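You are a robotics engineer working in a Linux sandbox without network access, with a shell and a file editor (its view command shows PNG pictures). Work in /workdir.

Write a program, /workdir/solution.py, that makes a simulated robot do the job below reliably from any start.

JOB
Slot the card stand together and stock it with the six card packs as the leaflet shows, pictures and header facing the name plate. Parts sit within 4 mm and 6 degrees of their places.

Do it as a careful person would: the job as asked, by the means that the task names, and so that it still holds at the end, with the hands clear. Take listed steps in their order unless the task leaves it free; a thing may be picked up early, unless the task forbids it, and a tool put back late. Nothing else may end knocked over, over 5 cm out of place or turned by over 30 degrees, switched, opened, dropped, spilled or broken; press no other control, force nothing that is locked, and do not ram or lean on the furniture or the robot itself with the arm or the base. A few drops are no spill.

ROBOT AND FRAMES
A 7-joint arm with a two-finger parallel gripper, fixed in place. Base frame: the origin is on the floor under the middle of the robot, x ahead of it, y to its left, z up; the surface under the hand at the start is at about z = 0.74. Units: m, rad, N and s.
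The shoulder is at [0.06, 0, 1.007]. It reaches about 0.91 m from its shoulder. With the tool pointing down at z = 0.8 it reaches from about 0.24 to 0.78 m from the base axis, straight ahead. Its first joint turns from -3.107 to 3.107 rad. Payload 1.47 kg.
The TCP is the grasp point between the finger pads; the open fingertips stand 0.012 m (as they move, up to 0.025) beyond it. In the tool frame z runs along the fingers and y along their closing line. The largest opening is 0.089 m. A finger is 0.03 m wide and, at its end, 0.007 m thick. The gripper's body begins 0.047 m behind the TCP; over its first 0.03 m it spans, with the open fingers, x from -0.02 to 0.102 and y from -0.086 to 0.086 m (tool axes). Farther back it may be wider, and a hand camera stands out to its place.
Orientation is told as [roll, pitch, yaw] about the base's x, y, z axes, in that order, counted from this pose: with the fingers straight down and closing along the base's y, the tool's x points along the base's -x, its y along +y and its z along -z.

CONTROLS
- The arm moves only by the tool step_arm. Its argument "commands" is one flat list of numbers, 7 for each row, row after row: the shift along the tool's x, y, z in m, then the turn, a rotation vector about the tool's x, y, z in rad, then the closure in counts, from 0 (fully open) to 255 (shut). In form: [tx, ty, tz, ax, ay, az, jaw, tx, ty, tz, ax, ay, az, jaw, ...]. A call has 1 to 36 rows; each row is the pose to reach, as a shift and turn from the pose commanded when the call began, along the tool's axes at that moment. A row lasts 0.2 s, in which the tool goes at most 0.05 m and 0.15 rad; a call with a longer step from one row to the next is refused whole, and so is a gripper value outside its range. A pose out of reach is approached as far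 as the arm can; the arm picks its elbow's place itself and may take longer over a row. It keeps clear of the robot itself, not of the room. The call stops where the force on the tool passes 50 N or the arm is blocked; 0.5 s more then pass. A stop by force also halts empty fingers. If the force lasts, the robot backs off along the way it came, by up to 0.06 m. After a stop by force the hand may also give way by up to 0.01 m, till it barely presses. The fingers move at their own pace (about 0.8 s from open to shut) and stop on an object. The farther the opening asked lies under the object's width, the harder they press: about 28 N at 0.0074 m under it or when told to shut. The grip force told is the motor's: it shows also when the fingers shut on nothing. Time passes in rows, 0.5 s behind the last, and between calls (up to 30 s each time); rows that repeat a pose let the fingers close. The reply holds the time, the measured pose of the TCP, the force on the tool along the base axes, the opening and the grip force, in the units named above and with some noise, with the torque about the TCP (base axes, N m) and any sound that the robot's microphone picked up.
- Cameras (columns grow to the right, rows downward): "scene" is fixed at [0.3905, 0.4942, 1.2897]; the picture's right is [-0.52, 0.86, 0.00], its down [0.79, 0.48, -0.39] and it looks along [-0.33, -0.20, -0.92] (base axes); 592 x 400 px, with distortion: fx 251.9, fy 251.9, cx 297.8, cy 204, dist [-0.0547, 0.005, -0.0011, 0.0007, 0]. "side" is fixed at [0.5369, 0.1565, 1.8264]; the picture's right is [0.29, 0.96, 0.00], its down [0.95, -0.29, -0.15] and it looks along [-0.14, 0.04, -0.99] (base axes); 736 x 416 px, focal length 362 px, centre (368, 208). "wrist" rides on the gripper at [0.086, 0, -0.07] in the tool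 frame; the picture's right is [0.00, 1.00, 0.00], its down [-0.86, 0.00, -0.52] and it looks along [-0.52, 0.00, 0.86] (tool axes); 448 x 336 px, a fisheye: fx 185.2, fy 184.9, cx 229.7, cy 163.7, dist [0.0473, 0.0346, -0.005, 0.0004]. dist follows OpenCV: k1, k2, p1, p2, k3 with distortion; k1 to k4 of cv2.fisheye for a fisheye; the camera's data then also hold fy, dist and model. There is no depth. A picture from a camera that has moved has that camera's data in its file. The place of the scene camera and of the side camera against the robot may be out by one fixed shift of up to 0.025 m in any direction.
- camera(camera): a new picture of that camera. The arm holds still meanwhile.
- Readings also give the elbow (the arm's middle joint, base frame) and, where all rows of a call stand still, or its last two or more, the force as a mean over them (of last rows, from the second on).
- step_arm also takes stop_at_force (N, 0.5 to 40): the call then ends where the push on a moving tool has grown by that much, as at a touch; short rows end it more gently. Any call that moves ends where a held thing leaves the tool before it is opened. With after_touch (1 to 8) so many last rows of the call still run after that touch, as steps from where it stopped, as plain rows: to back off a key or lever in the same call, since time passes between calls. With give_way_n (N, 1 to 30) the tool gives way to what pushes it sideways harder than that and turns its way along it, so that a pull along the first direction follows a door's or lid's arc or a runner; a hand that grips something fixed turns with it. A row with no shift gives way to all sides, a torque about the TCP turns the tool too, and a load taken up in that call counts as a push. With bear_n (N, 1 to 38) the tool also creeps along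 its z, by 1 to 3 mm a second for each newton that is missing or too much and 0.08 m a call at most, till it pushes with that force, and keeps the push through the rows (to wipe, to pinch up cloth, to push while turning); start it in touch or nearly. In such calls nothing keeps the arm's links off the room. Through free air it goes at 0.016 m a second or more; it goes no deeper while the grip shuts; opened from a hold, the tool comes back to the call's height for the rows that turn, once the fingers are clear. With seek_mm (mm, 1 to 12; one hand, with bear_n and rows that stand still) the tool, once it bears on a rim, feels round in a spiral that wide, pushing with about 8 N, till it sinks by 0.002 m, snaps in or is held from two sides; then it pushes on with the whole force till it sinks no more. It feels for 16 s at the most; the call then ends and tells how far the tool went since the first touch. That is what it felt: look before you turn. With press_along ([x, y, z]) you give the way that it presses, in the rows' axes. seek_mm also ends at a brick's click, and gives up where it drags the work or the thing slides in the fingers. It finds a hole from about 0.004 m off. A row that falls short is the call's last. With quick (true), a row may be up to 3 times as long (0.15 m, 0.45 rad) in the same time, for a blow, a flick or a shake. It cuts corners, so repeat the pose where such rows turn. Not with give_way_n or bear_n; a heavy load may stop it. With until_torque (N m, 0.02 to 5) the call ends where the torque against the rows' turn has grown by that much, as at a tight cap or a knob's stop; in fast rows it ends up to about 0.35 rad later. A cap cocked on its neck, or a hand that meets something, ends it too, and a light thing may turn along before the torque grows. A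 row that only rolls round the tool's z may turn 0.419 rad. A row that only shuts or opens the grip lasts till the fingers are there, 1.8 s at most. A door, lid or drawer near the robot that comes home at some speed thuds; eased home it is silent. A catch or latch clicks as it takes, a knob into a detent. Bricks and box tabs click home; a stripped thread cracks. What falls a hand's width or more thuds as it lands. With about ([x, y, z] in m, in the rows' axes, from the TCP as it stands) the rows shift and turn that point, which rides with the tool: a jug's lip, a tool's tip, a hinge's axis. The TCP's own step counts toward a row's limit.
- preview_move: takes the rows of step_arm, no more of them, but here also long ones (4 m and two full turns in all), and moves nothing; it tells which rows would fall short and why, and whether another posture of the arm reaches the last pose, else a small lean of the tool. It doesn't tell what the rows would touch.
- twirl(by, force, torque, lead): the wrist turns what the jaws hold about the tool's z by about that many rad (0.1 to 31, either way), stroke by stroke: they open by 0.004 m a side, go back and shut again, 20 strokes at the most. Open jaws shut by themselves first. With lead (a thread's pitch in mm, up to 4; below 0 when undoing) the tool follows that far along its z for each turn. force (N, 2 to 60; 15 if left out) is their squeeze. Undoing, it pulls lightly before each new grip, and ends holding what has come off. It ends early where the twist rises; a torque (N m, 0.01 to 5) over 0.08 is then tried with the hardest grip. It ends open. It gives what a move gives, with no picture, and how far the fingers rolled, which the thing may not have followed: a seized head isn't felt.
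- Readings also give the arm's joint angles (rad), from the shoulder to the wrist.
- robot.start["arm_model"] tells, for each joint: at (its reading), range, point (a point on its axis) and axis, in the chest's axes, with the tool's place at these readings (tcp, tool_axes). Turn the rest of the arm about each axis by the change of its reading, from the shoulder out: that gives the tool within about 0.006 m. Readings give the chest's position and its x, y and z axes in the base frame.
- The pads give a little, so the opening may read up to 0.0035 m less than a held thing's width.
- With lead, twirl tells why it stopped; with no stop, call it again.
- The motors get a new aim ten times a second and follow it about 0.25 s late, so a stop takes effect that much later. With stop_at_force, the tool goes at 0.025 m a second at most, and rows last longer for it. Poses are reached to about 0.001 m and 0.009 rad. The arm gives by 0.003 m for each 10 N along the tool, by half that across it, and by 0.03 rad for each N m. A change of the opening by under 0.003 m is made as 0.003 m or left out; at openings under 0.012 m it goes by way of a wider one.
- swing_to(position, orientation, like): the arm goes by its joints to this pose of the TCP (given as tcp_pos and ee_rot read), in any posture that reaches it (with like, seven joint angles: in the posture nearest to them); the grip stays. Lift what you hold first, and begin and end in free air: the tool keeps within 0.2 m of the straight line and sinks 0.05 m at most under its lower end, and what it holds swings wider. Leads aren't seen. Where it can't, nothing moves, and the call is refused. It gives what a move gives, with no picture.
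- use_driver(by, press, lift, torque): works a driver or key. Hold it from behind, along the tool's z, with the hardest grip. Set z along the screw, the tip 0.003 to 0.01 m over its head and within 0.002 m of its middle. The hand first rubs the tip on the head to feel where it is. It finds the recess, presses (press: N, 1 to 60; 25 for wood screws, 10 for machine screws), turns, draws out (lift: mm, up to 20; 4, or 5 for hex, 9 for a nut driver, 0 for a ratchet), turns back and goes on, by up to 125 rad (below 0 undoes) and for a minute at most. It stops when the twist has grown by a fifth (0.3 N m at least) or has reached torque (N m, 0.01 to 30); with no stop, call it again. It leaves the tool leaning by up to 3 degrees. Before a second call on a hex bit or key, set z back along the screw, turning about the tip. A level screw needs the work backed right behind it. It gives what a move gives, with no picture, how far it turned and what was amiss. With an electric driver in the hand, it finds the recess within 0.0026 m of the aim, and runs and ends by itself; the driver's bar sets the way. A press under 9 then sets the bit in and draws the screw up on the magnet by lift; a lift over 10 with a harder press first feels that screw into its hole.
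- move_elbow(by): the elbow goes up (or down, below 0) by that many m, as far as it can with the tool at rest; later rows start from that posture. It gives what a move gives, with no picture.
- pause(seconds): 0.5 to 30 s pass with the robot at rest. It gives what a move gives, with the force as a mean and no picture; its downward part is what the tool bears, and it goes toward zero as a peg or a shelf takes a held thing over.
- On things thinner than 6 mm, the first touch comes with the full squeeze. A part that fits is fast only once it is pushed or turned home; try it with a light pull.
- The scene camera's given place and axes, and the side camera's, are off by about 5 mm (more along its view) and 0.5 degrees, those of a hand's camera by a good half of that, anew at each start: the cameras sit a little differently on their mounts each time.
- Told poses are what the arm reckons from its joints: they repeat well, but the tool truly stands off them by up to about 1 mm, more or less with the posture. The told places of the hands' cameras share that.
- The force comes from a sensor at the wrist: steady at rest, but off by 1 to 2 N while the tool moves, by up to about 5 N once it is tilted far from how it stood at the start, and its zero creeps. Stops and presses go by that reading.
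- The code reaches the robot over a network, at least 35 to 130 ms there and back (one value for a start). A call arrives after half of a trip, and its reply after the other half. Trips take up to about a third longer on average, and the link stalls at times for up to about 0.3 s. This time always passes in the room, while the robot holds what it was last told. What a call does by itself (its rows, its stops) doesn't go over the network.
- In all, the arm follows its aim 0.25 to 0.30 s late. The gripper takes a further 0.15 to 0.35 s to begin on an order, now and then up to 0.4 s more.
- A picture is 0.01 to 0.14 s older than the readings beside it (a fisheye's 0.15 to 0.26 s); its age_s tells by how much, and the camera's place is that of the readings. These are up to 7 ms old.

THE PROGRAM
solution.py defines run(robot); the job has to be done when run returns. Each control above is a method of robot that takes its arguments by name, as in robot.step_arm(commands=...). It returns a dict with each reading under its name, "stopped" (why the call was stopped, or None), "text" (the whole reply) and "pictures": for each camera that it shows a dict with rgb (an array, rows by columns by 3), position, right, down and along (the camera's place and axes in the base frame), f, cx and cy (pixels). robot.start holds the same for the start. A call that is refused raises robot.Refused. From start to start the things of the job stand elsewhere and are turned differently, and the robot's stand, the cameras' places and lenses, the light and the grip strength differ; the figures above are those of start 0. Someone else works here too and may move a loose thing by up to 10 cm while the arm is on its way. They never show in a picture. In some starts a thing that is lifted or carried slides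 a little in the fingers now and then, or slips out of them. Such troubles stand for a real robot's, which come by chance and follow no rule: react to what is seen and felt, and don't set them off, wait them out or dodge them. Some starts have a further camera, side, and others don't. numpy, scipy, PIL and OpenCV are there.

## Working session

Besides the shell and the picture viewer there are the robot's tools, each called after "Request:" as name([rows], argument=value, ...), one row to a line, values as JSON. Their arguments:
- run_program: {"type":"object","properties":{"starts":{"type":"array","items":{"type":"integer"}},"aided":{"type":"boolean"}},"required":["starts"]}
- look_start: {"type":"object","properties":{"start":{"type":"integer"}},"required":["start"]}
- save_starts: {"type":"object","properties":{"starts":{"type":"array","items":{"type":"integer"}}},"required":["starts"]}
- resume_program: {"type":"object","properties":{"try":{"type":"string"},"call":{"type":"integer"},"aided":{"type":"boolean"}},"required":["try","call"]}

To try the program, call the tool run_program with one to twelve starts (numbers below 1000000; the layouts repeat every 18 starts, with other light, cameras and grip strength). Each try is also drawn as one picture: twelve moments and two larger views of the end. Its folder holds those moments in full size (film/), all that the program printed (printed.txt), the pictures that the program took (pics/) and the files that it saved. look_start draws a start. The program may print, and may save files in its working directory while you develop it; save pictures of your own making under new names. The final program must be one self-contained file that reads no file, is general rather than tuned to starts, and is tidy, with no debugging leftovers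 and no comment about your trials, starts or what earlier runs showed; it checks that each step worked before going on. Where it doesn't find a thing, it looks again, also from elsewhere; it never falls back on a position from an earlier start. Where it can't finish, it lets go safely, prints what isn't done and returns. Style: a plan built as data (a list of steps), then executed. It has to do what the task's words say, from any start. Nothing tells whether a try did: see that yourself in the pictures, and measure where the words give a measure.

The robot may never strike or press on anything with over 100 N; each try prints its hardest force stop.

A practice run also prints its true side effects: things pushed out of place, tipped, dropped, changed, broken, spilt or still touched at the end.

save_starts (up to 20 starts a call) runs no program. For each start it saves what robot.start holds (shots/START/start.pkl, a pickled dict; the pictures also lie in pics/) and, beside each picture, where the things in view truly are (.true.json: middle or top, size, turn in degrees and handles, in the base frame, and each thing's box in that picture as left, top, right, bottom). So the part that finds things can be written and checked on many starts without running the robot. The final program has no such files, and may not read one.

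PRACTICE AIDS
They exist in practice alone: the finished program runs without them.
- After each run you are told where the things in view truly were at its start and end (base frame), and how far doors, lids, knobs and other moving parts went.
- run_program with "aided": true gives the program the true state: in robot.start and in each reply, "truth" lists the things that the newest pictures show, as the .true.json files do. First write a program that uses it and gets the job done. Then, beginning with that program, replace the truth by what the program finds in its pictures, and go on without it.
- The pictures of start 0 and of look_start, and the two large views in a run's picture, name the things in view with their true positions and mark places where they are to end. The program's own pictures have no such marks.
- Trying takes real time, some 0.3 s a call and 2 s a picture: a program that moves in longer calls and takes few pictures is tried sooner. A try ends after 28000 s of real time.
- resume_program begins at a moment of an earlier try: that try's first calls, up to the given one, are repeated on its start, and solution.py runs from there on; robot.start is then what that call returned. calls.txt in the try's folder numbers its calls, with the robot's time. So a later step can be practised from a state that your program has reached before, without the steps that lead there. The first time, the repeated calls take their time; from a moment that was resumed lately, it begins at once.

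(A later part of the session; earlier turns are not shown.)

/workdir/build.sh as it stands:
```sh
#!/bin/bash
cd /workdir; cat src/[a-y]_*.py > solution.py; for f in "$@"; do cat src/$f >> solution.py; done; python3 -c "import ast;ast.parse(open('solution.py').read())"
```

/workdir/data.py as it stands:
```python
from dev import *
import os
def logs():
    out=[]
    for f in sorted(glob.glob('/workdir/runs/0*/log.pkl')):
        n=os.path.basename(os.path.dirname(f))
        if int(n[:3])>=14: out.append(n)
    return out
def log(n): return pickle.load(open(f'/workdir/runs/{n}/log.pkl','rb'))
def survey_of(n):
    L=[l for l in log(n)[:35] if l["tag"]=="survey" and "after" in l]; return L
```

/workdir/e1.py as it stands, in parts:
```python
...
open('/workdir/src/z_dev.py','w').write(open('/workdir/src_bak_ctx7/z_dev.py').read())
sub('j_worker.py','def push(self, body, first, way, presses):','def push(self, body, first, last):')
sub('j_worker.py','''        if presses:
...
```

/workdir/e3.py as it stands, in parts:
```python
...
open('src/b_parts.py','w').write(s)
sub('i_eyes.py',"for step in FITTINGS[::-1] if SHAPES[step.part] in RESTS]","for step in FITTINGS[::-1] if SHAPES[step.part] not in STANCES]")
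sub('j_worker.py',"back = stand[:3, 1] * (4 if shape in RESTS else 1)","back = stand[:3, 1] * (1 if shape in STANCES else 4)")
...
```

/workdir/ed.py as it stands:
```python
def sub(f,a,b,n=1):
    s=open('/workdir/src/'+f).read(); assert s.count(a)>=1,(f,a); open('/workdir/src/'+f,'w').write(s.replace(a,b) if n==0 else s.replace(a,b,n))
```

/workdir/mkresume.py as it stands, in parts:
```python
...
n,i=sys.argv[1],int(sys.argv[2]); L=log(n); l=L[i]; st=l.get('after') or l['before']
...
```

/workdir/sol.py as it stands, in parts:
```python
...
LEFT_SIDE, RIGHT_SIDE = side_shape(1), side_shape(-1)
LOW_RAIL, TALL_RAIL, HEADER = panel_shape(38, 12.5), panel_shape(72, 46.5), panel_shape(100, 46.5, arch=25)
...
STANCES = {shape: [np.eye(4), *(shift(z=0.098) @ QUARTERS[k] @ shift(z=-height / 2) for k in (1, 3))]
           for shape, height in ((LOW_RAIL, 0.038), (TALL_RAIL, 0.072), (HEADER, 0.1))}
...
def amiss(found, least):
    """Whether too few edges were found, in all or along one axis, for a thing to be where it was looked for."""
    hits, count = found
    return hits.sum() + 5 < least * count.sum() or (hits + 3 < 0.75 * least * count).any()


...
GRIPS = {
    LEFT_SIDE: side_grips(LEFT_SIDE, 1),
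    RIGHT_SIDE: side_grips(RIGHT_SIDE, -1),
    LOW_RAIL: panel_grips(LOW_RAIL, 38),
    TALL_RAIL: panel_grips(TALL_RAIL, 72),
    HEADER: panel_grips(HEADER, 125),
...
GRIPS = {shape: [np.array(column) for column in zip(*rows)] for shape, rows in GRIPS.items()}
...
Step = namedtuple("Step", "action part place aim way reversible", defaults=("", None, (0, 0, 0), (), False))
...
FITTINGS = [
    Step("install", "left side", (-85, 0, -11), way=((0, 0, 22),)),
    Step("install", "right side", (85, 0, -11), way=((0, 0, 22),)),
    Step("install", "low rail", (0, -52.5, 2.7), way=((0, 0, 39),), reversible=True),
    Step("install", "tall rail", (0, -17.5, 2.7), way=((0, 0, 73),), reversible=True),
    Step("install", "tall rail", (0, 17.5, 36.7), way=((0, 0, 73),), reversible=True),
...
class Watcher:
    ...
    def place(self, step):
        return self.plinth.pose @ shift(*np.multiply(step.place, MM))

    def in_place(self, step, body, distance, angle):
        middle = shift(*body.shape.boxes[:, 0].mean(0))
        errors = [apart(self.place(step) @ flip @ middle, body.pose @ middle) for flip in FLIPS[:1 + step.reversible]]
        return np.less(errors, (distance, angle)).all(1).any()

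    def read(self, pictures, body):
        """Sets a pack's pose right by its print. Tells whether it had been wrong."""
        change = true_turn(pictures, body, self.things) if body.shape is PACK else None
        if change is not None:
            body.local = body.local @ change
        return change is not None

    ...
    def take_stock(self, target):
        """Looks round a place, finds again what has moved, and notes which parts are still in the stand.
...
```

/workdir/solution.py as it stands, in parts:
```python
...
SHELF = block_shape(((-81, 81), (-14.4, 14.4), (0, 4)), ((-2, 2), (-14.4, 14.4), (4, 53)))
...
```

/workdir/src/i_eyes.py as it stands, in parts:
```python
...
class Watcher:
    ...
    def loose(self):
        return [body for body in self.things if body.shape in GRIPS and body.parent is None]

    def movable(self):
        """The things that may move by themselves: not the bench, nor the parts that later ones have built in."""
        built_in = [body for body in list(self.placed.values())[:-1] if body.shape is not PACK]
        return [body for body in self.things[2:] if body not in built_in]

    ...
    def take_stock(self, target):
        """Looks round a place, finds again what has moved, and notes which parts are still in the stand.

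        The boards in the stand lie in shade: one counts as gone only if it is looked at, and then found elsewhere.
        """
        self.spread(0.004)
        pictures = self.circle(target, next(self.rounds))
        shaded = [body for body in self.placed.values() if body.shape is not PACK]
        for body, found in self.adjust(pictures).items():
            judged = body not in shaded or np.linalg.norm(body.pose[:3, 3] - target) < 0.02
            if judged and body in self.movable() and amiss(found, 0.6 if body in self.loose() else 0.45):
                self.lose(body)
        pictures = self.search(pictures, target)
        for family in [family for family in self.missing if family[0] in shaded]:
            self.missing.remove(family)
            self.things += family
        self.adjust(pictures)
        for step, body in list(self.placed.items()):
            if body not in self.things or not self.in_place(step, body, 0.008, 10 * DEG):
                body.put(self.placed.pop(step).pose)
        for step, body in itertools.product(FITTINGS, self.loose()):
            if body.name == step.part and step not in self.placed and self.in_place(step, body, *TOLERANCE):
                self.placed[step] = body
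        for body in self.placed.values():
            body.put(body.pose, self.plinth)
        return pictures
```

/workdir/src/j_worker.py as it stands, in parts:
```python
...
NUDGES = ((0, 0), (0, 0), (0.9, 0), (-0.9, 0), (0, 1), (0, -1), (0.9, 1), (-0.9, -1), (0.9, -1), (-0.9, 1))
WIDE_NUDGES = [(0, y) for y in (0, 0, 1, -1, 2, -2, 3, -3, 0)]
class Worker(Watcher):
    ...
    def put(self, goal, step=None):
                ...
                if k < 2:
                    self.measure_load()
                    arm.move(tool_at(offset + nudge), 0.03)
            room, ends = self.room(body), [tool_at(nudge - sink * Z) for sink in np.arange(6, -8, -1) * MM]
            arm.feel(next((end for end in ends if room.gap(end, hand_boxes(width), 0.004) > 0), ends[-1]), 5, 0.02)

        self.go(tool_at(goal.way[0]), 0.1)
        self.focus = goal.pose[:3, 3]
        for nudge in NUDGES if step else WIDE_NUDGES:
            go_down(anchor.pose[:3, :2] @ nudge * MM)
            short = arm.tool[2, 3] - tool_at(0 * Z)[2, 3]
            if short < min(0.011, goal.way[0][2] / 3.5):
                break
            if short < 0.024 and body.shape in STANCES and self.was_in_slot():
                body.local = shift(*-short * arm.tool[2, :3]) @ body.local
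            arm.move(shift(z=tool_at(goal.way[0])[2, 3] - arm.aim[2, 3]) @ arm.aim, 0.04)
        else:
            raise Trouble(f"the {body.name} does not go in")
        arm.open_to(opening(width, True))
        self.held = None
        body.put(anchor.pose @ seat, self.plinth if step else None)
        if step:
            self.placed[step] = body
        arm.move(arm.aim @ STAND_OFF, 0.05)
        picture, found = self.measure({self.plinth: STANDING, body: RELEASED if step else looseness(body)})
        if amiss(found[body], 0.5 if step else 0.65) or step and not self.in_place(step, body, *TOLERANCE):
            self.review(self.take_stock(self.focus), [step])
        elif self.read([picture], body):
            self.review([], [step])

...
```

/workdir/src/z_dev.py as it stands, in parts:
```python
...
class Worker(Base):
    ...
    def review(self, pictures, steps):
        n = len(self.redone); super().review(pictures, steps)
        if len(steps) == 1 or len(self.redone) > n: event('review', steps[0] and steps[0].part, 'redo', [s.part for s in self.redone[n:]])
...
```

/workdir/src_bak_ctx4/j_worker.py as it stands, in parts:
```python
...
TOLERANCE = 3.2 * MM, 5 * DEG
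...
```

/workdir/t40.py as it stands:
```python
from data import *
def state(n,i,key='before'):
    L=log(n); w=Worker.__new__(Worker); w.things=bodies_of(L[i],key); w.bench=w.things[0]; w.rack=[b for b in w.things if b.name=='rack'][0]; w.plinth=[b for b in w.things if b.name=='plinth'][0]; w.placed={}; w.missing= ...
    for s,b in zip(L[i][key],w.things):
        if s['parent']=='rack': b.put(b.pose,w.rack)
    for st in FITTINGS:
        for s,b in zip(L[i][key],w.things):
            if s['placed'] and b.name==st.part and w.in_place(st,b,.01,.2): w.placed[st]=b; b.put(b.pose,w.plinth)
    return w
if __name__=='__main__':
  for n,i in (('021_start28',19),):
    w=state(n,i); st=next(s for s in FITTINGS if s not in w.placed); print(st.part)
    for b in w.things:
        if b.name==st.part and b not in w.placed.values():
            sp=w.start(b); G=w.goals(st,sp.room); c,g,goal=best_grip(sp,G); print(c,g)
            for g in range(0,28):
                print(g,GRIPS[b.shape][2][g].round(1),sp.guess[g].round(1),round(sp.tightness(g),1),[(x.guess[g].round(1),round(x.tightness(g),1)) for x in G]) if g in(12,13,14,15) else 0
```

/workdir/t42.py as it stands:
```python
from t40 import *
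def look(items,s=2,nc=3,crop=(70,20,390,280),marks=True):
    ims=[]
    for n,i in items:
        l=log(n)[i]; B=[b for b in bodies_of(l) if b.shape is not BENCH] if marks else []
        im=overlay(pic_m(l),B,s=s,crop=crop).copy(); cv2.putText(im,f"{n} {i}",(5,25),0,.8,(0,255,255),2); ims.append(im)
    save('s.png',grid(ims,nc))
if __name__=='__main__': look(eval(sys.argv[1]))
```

View /workdir/v/s.png

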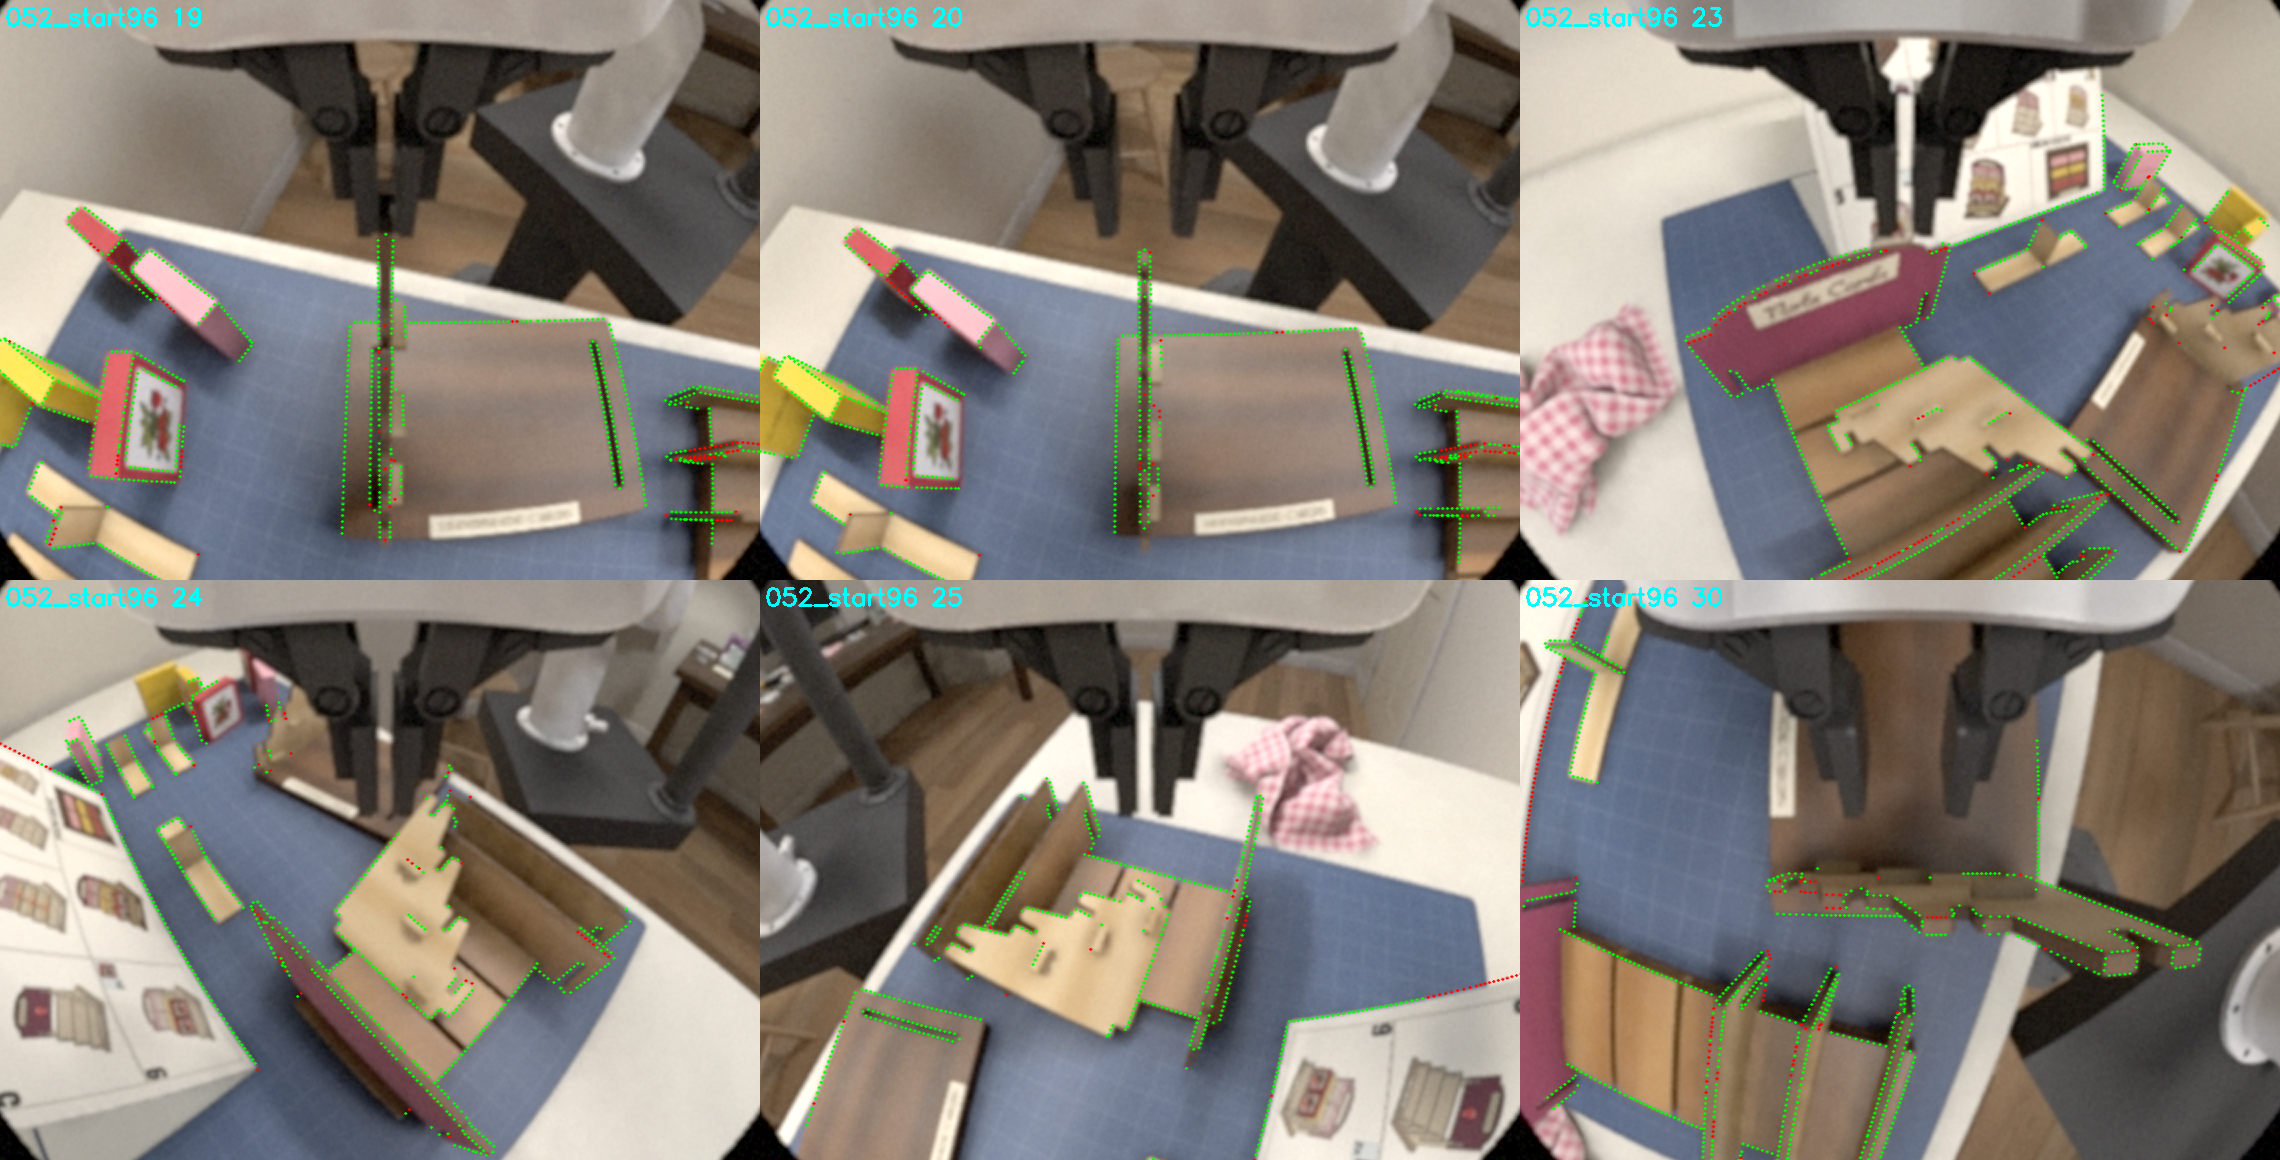

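```bash
cd /workdir; cat mkresume.py | cut -c1-260; grep -n camera runs/052_start96/calls.txt | sed -n '19,22p'; cat > t82.py <<'E'
# how often a panel needed more than one go, and base costs of the usual grips
from dev import *
import re,collections
C=collections.Counter()
for f in sorted(glob.glob('runs/0[2-5]*/detail.txt')):
    if int(f[5:8]) in (23,25,40,52): continue
    for blk in re.split(r'\n(?=move )',open(f).read())[1:]:
        m=re.match(r'move (left side|right side|low rail|tall rail|header) final',blk)
        if m and ' put ' in blk:
            C[m[1],blk.split(' put ')[0].count('measure_load')>1]+=1
print(sorted(C.items()))
for s in (LEFT_SIDE,LOW_RAIL,TALL_RAIL,HEADER): print(np.unique(GRIPS[s][2].round(1))[:14])
E
python3 t82.py
```

```text
# usage: mkresume.py RUN LOGINDEX  -> src/z_resume.py
from data import *
n,i=sys.argv[1],int(sys.argv[2]); L=log(n); l=L[i]; st=l.get('after') or l['before']
white=next(x['white'] for x in L if x['white'] is not None)
data=dict(state=[{**s,'pose':s['pose'].tolist()} for s in st],mount=l['mount'].tolist(),white=white.tolist())
open('src/z_resume.py','w').write(f'''
STATE = {data!r}
Resumed = Worker
class Worker(Resumed):
    def survey(self):
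        self.things = [Body(s['name'], globals()[s['shape']], np.array(s['pose'])) for s in STATE['state']]
        self.bench = self.things[0]; self.rack, self.plinth = (next(b for b in self.things if b.name == k) for k in ('rack', 'plinth'))
        self.mount.local, self.white = np.array(STATE['mount']), np.array(STATE['white'])
        for s, b in zip(STATE['state'], self.things):
            if s['parent'] == 'rack': b.put(b.pose, self.rack)
        for st in FITTINGS:
            for s, b in zip(STATE['state'], self.things):
                if s['placed'] and b.name == st.part and self.in_place(st, b, .01, .2): self.placed[st] = b; b.put(b.pose, self.plinth)
        self.arm.open_to(self.arm.width)
    def gather(self): pass
''')
t=l['t']; print([x for x in open(f'runs/{n}/calls.txt') if 'camera' in x and abs(float(x.split()[1])-t)<.5])
65:65 141.5 s camera
71:71 149.1 s camera
76:76 155.5 s camera
79:79 161.3 s camera
[(('header', False), 55), (('header', True), 2), (('left side', False), 51), (('left side', True), 6), (('low rail', False), 60), (('low rail', True), 7), (('right side', False), 45), (('right side', True), 19), (('tall rail', False), 109), (('tall rail', True), 4)]
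[1.1 3.4 3.5 3.6 3.7 3.8 3.9 4.  4.1 4.2 4.3 4.4 4.5 4.6]
[1.  1.2 2.4 3.3 3.4 3.5 3.6 3.7 3.8 3.9 4.  4.1 4.2 4.3]
[1.  1.2 2.4 3.6 3.7 3.8 3.9 4.  4.1 4.2 4.3 4.4 4.5 4.6]
[1.1 1.3 2.5 4.  4.1 4.2 4.3 4.4 4.5 4.6 4.7 4.8 4.9 5. ]
```

```bash
cd /workdir; python3 mkresume.py 052_start96 20; python3 - <<'E'
from ed import sub
sub('j_worker.py',"        for nudge in NUDGES if step else WIDE_NUDGES:\n","        for misses, nudge in enumerate(NUDGES if step else WIDE_NUDGES):\n")
sub('j_worker.py','''        if amiss(found[body], 0.5 if step else 0.65) or step and not self.in_place(step, body, *TOLERANCE):
            self.review(self.take_stock(self.focus), [step])
''','''        # A panel is seen edge-on here, which hides any swing that it took from a bump or in an odd grip.
        doubt = body.shape in STANCES and (misses or GRIPS[body.shape][2][self.grip] > 3)
        if amiss(found[body], 0.5 if step else 0.65) or step and (doubt or not self.in_place(step, body, *TOLERANCE)):
            self.review(self.take_stock(self.focus), [step])
''')
E
cat > src/z_x.py <<'E'

class Worker(Worker):
    def gather(self):
        step = list(self.placed)[-1]; self.focus = self.place(step)[:3, 3]
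        self.review(self.take_stock(self.focus), [step])
PLAN = [Step("survey"), Step("gather"), *FITTINGS[:1]]
E
./build.sh z_dev.py z_resume.py z_x.py
```

```text
['76 155.5 s camera\n']
```

Request:
resume_program(try="052_start96", call=76, aided=true)

```text
start 96: the program ran to its end; ended at 222 s after 39 calls; force stops 0; side effects: none; picture: runs/053_start96/film.png
truly, at the start (base frame, m): stand plinth middle [0.391, 0.175, 0.755], turned 149.0 degrees; stepped side middle [0.287, 0.416, 0.824], turned -135.0 degrees; stepped side middle [0.331, 0.46, 0.824], turned -135.0 degrees; low rail middle [0.191, 0.32, 0.771], turned -45.0 degrees; tall rail middle [0.222, 0.351, 0.788], turned -45.0 degrees; tall rail middle [0.254, 0.383, 0.788], turned -45.0 degrees; header panel middle [0.368, 0.496, 0.814], turned -45.0 degrees; divided shelf middle [0.685, 0.107, 0.772], turned -45.0 degrees; strawberry card pack middle [0.604, 0.064, 0.784], turned -114.0 degrees; strawberry card pack middle [0.598, -0.092, 0.784], turned 120.0 degrees; divided shelf middle [0.731, 0.153, 0.772], turned -45.0 degrees; sunflower card pack middle [0.747, -0.021, 0.784], turned 48.0 degrees; sunflower card pack middle [0.674, 0.001, 0.784], turned 131.0 degrees; divided shelf middle [0.551, 0.326, 0.772], turned -45.0 degrees; rose card pack middle [0.798, 0.154, 0.784], turned 126.0 degrees; rose card pack middle [0.542, 0.0, 0.784], turned -63.0 degrees
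truly, at the end (base frame, m): stand plinth middle [0.391, 0.175, 0.755], turned 149.0 degrees; stepped side middle [0.461, 0.134, 0.825], turned 149.0 degrees; stepped side middle [0.331, 0.46, 0.824], turned -135.0 degrees; low rail middle [0.19, 0.32, 0.771], turned -45.0 degrees; tall rail middle [0.222, 0.351, 0.788], turned -45.0 degrees; tall rail middle [0.252, 0.386, 0.788], turned -45.0 degrees; header panel middle [0.367, 0.496, 0.814], turned -45.0 degrees; divided shelf middle [0.685, 0.107, 0.772], turned -45.0 degrees; strawberry card pack middle [0.604, 0.064, 0.784], turned -114.0 degrees; strawberry card pack middle [0.598, -0.092, 0.784], turned 120.0 degrees; divided shelf middle [0.731, 0.153, 0.772], turned -45.0 degrees; sunflower card pack middle [0.747, -0.021, 0.784], turned 48.0 degrees; sunflower card pack middle [0.674, 0.001, 0.784], turned 131.0 degrees; divided shelf middle [0.551, 0.326, 0.772], turned -45.0 degrees; rose card pack middle [0.798, 0.154, 0.784], turned 126.0 degrees; rose card pack middle [0.542, 0.0, 0.784], turned -63.0 degrees
Not in place: right side, low rail, tall rail, tall rail, header, shelf, shelf, shelf, rose pack, rose pack, sunflower pack, sunflower pack, strawberry pack, strawberry pack
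lose left side; review left side redo []; review left side redo [] | worst 0.5
```

```bash
cd /workdir; grep -v '>>' runs/053_start96/detail.txt | cut -c1-230; cat > t81.py <<'E'
from t42 import *
L=log('053_start96')
for i in range(len(L)):
    print(i,L[i]['tag'],[(t['centre'],t['tilt'],t['yaw']) for t in L[i]['truth'] or [] if 'side' in t['name']][:1],[ (t['centre'],t['yaw']) for t in L[i]['truth'] if 'plinth' in t['name']])
look([('053_start96',i) for i in (0,1,2,len(L)-3,len(L)-2,len(L)-1)],crop=(60,20,400,290))
E
python3 t81.py | cut -c1-220
```

```text
adjust 3 #3 2.2 2.2 -6.3 -0.1 -0.0 0.0 rack:0.97 low :0.67 tall:0.72 tall:0.73 righ:0.72 head:0.79 plin:0.91 stra:0.95 stra:0.93 sunf:0.92 sunf:0.96 rose:0.98 rose:0.95 shel:0.92 shel:0.91 shel:0.93 left:0.42
** lose left side
  find left side True 3 0.80/358 1s [472.8 143.  758.6  -3.1  -7.7 149. ] sound 0.82
adjust 3 #3 2.2 2.2 -6.3 -0.1 -0.0 0.0 rack:0.98 low :0.69 tall:0.78 tall:0.74 righ:0.72 head:0.79 plin:0.91 stra:0.94 stra:0.93 sunf:0.92 sunf:0.96 rose:0.98 rose:0.95 shel:0.92 shel:0.91 shel:0.94 left:0.89
** review left side redo []
move left side final w5 lean 3>10
3 t178 take left side 0.91/172 d[0.8 0.0 0.5 0.0 -0.6 -0.6] hand[-0.6 -0.2 0.5] 
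  feel False 0.1 0.1 0.7 -0.0 -0.2 0.2 | -0.2 -0.1 -0.2
4 t183 take left side 0.90/114 d[-0.2 -0.3 -0.2 0.1 -0.1 0.0] hand[-0.7 -0.4 0.5] 
  feel False 0.3 0.2 0.1 0.0 0.1 0.2 | 0.0 -0.2 -0.8
5 t187 measure_load left side 0.90/114 d[-0.3 -0.2 0.4 0.0 0.1 -0.4] hand[-0.9 -0.1 0.7] 
  feel True -2.6 0.3 -15.2 -0.0 0.2 0.1 | -0.2 0.1 -0.6
  feel True -0.1 0.6 -2.8 -0.2 0.0 -0.2 | -0.4 -0.2 -0.1
6 t195 measure_load left side 0.91/115 d[0.2 0.3 -0.6 -0.1 0.0 0.2] hand[-0.8 -0.4 0.8] 
  feel True -1.4 -0.3 -5.7 0.1 0.1 0.1 | -0.4 0.1 -0.3
7 t202 put left side 0.92/168 d[-0.1 0.1 0.5 -0.1 0.0 -0.3] hand[-0.6 0.0 0.5] 
adjust 3 #11 2.2 2.2 -6.3 -0.1 -0.0 0.0 rack:0.94 low :0.83 tall:0.84 tall:0.79 righ:0.00 head:0.67 plin:0.92 stra:0.96 stra:0.93 sunf:0.97 sunf:0.95 rose:0.88 rose:0.96 shel:0.92 shel:0.96 shel:0.92 left:0.87
adjust 3 #11 2.2 2.2 -6.3 -0.1 -0.0 0.0 rack:0.94 low :0.83 tall:0.85 tall:0.80 righ:0.00 head:0.56 plin:0.92 stra:0.95 stra:0.95 sunf:0.97 sunf:0.95 rose:0.88 rose:0.97 shel:0.92 shel:0.95 shel:0.90 left:0.87
** review left side redo []
  feel False -0.2 0.3 -0.4 -0.0 -0.1 -0.1 | 0.0 0.4 -0.6
final left side [ 0.5  0.1  0.3  0.1  0.  -0.1]
0 take_stock [([0.465, 0.141, 0.831], 7, 149.0)] [([0.391, 0.175, 0.755], 149.0)]
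1 take_stock [([0.465, 0.141, 0.831], 7, 149.0)] [([0.391, 0.175, 0.755], 149.0)]
2 take_stock [([0.465, 0.141, 0.831], 7, 149.0)] [([0.391, 0.175, 0.755], 149.0)]
3 take [([0.465, 0.141, 0.831], 7, 149.0)] [([0.391, 0.175, 0.755], 149.0)]
4 take [([0.465, 0.14, 0.831], 7, 149.0)] [([0.391, 0.175, 0.755], 149.0)]
5 measure_load [([0.46, 0.133, 0.846], 0, 149.0)] [([0.391, 0.175, 0.755], 149.0)]
6 measure_load [([0.457, 0.136, 0.846], 0, 150.0)] [([0.391, 0.175, 0.755], 149.0)]
7 put [([0.461, 0.134, 0.825], 0, 149.0)] [([0.391, 0.175, 0.755], 149.0)]
8 take_stock [([0.461, 0.134, 0.825], 0, 149.0)] [([0.391, 0.175, 0.755], 149.0)]
9 take_stock [([0.461, 0.134, 0.825], 0, 149.0)] [([0.391, 0.175, 0.755], 149.0)]
10 take_stock [([0.461, 0.134, 0.825], 0, 149.0)] [([0.391, 0.175, 0.755], 149.0)]
```

View /workdir/v/s.png

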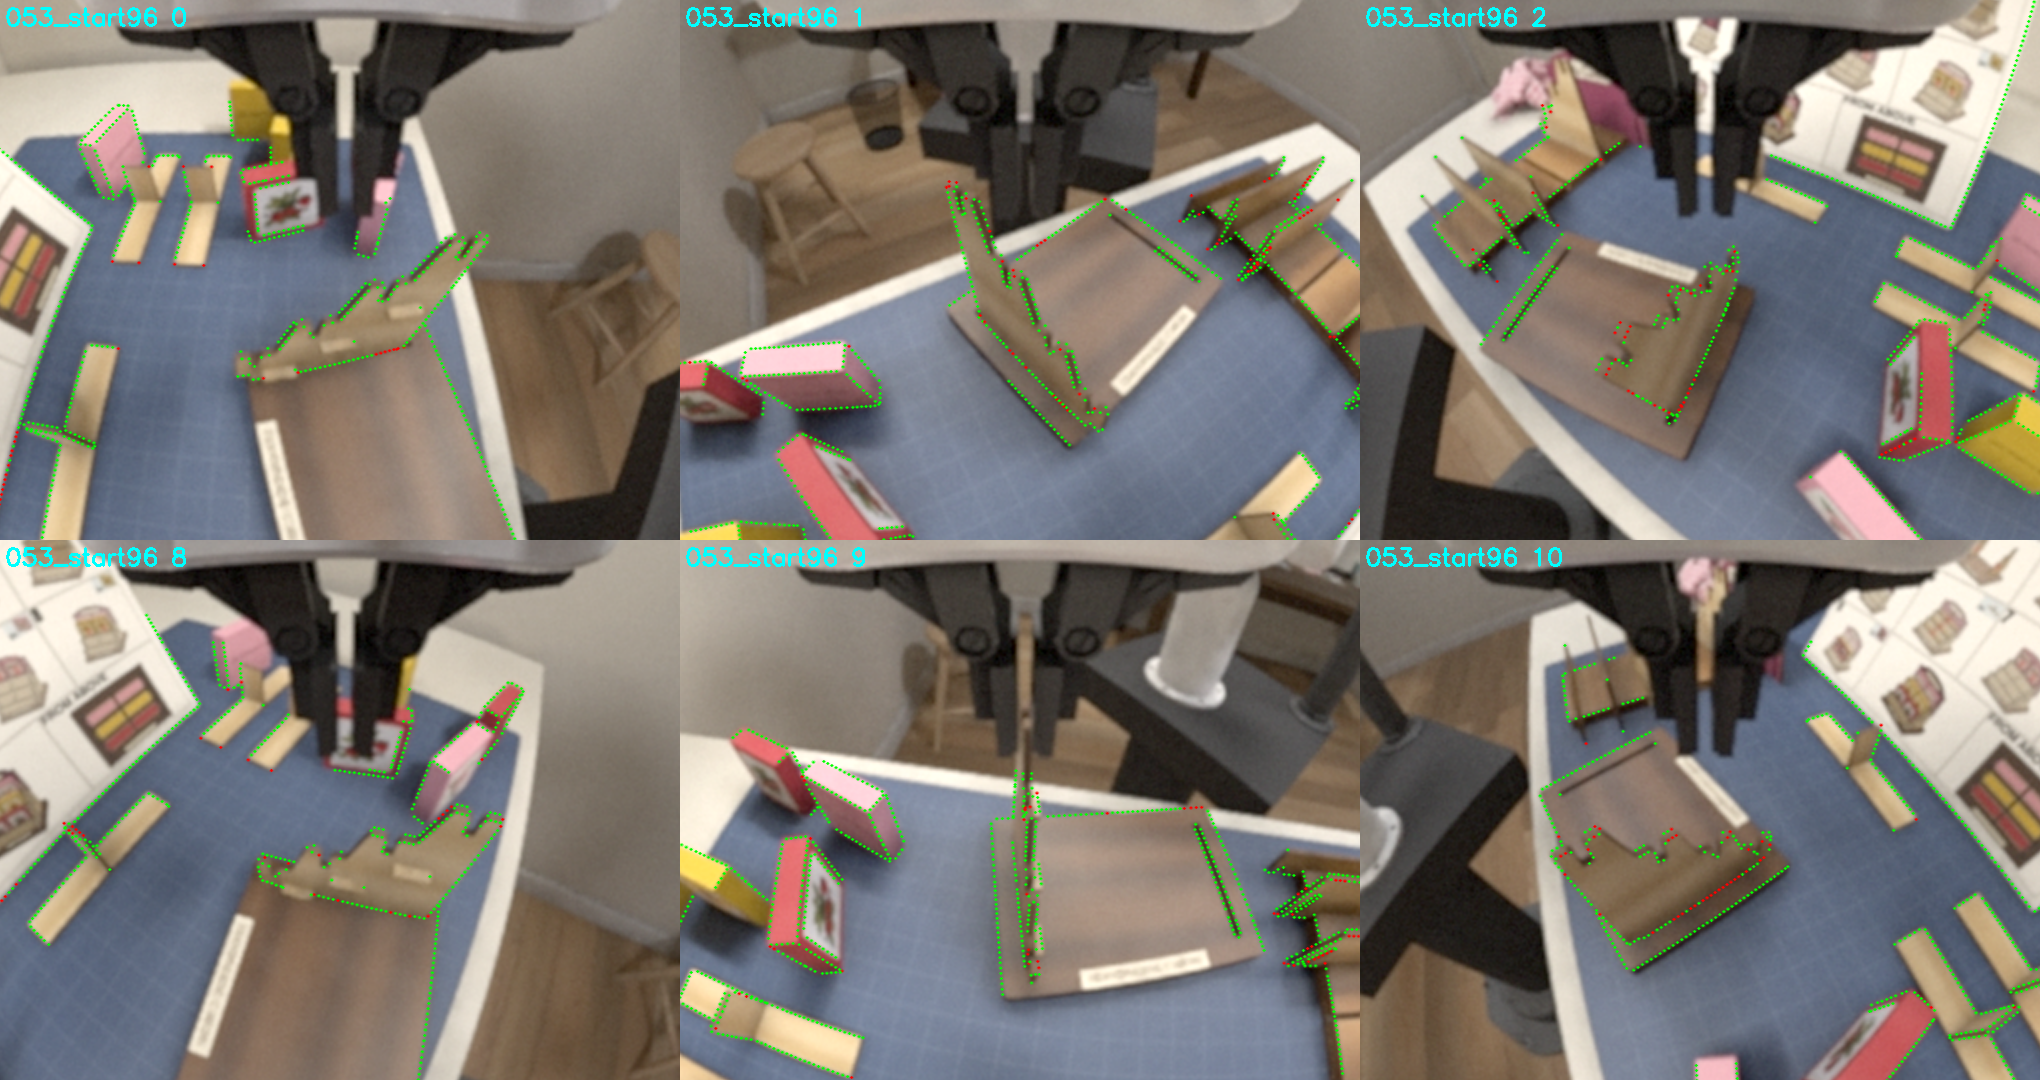

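```bash
cd /workdir; python3 - <<'E'
from ed import sub
sub('i_eyes.py','''            if judged and body in self.movable() and amiss(found, 0.6 if body in self.loose() else 0.45):
''','''            plain = body in self.loose() or body in shaded and body.shape is not SHELF
            if judged and body in self.movable() and amiss(found, 0.6 if plain else 0.45):
''')
E
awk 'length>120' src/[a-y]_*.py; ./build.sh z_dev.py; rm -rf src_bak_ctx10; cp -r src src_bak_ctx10
```

```text
(no output)
```

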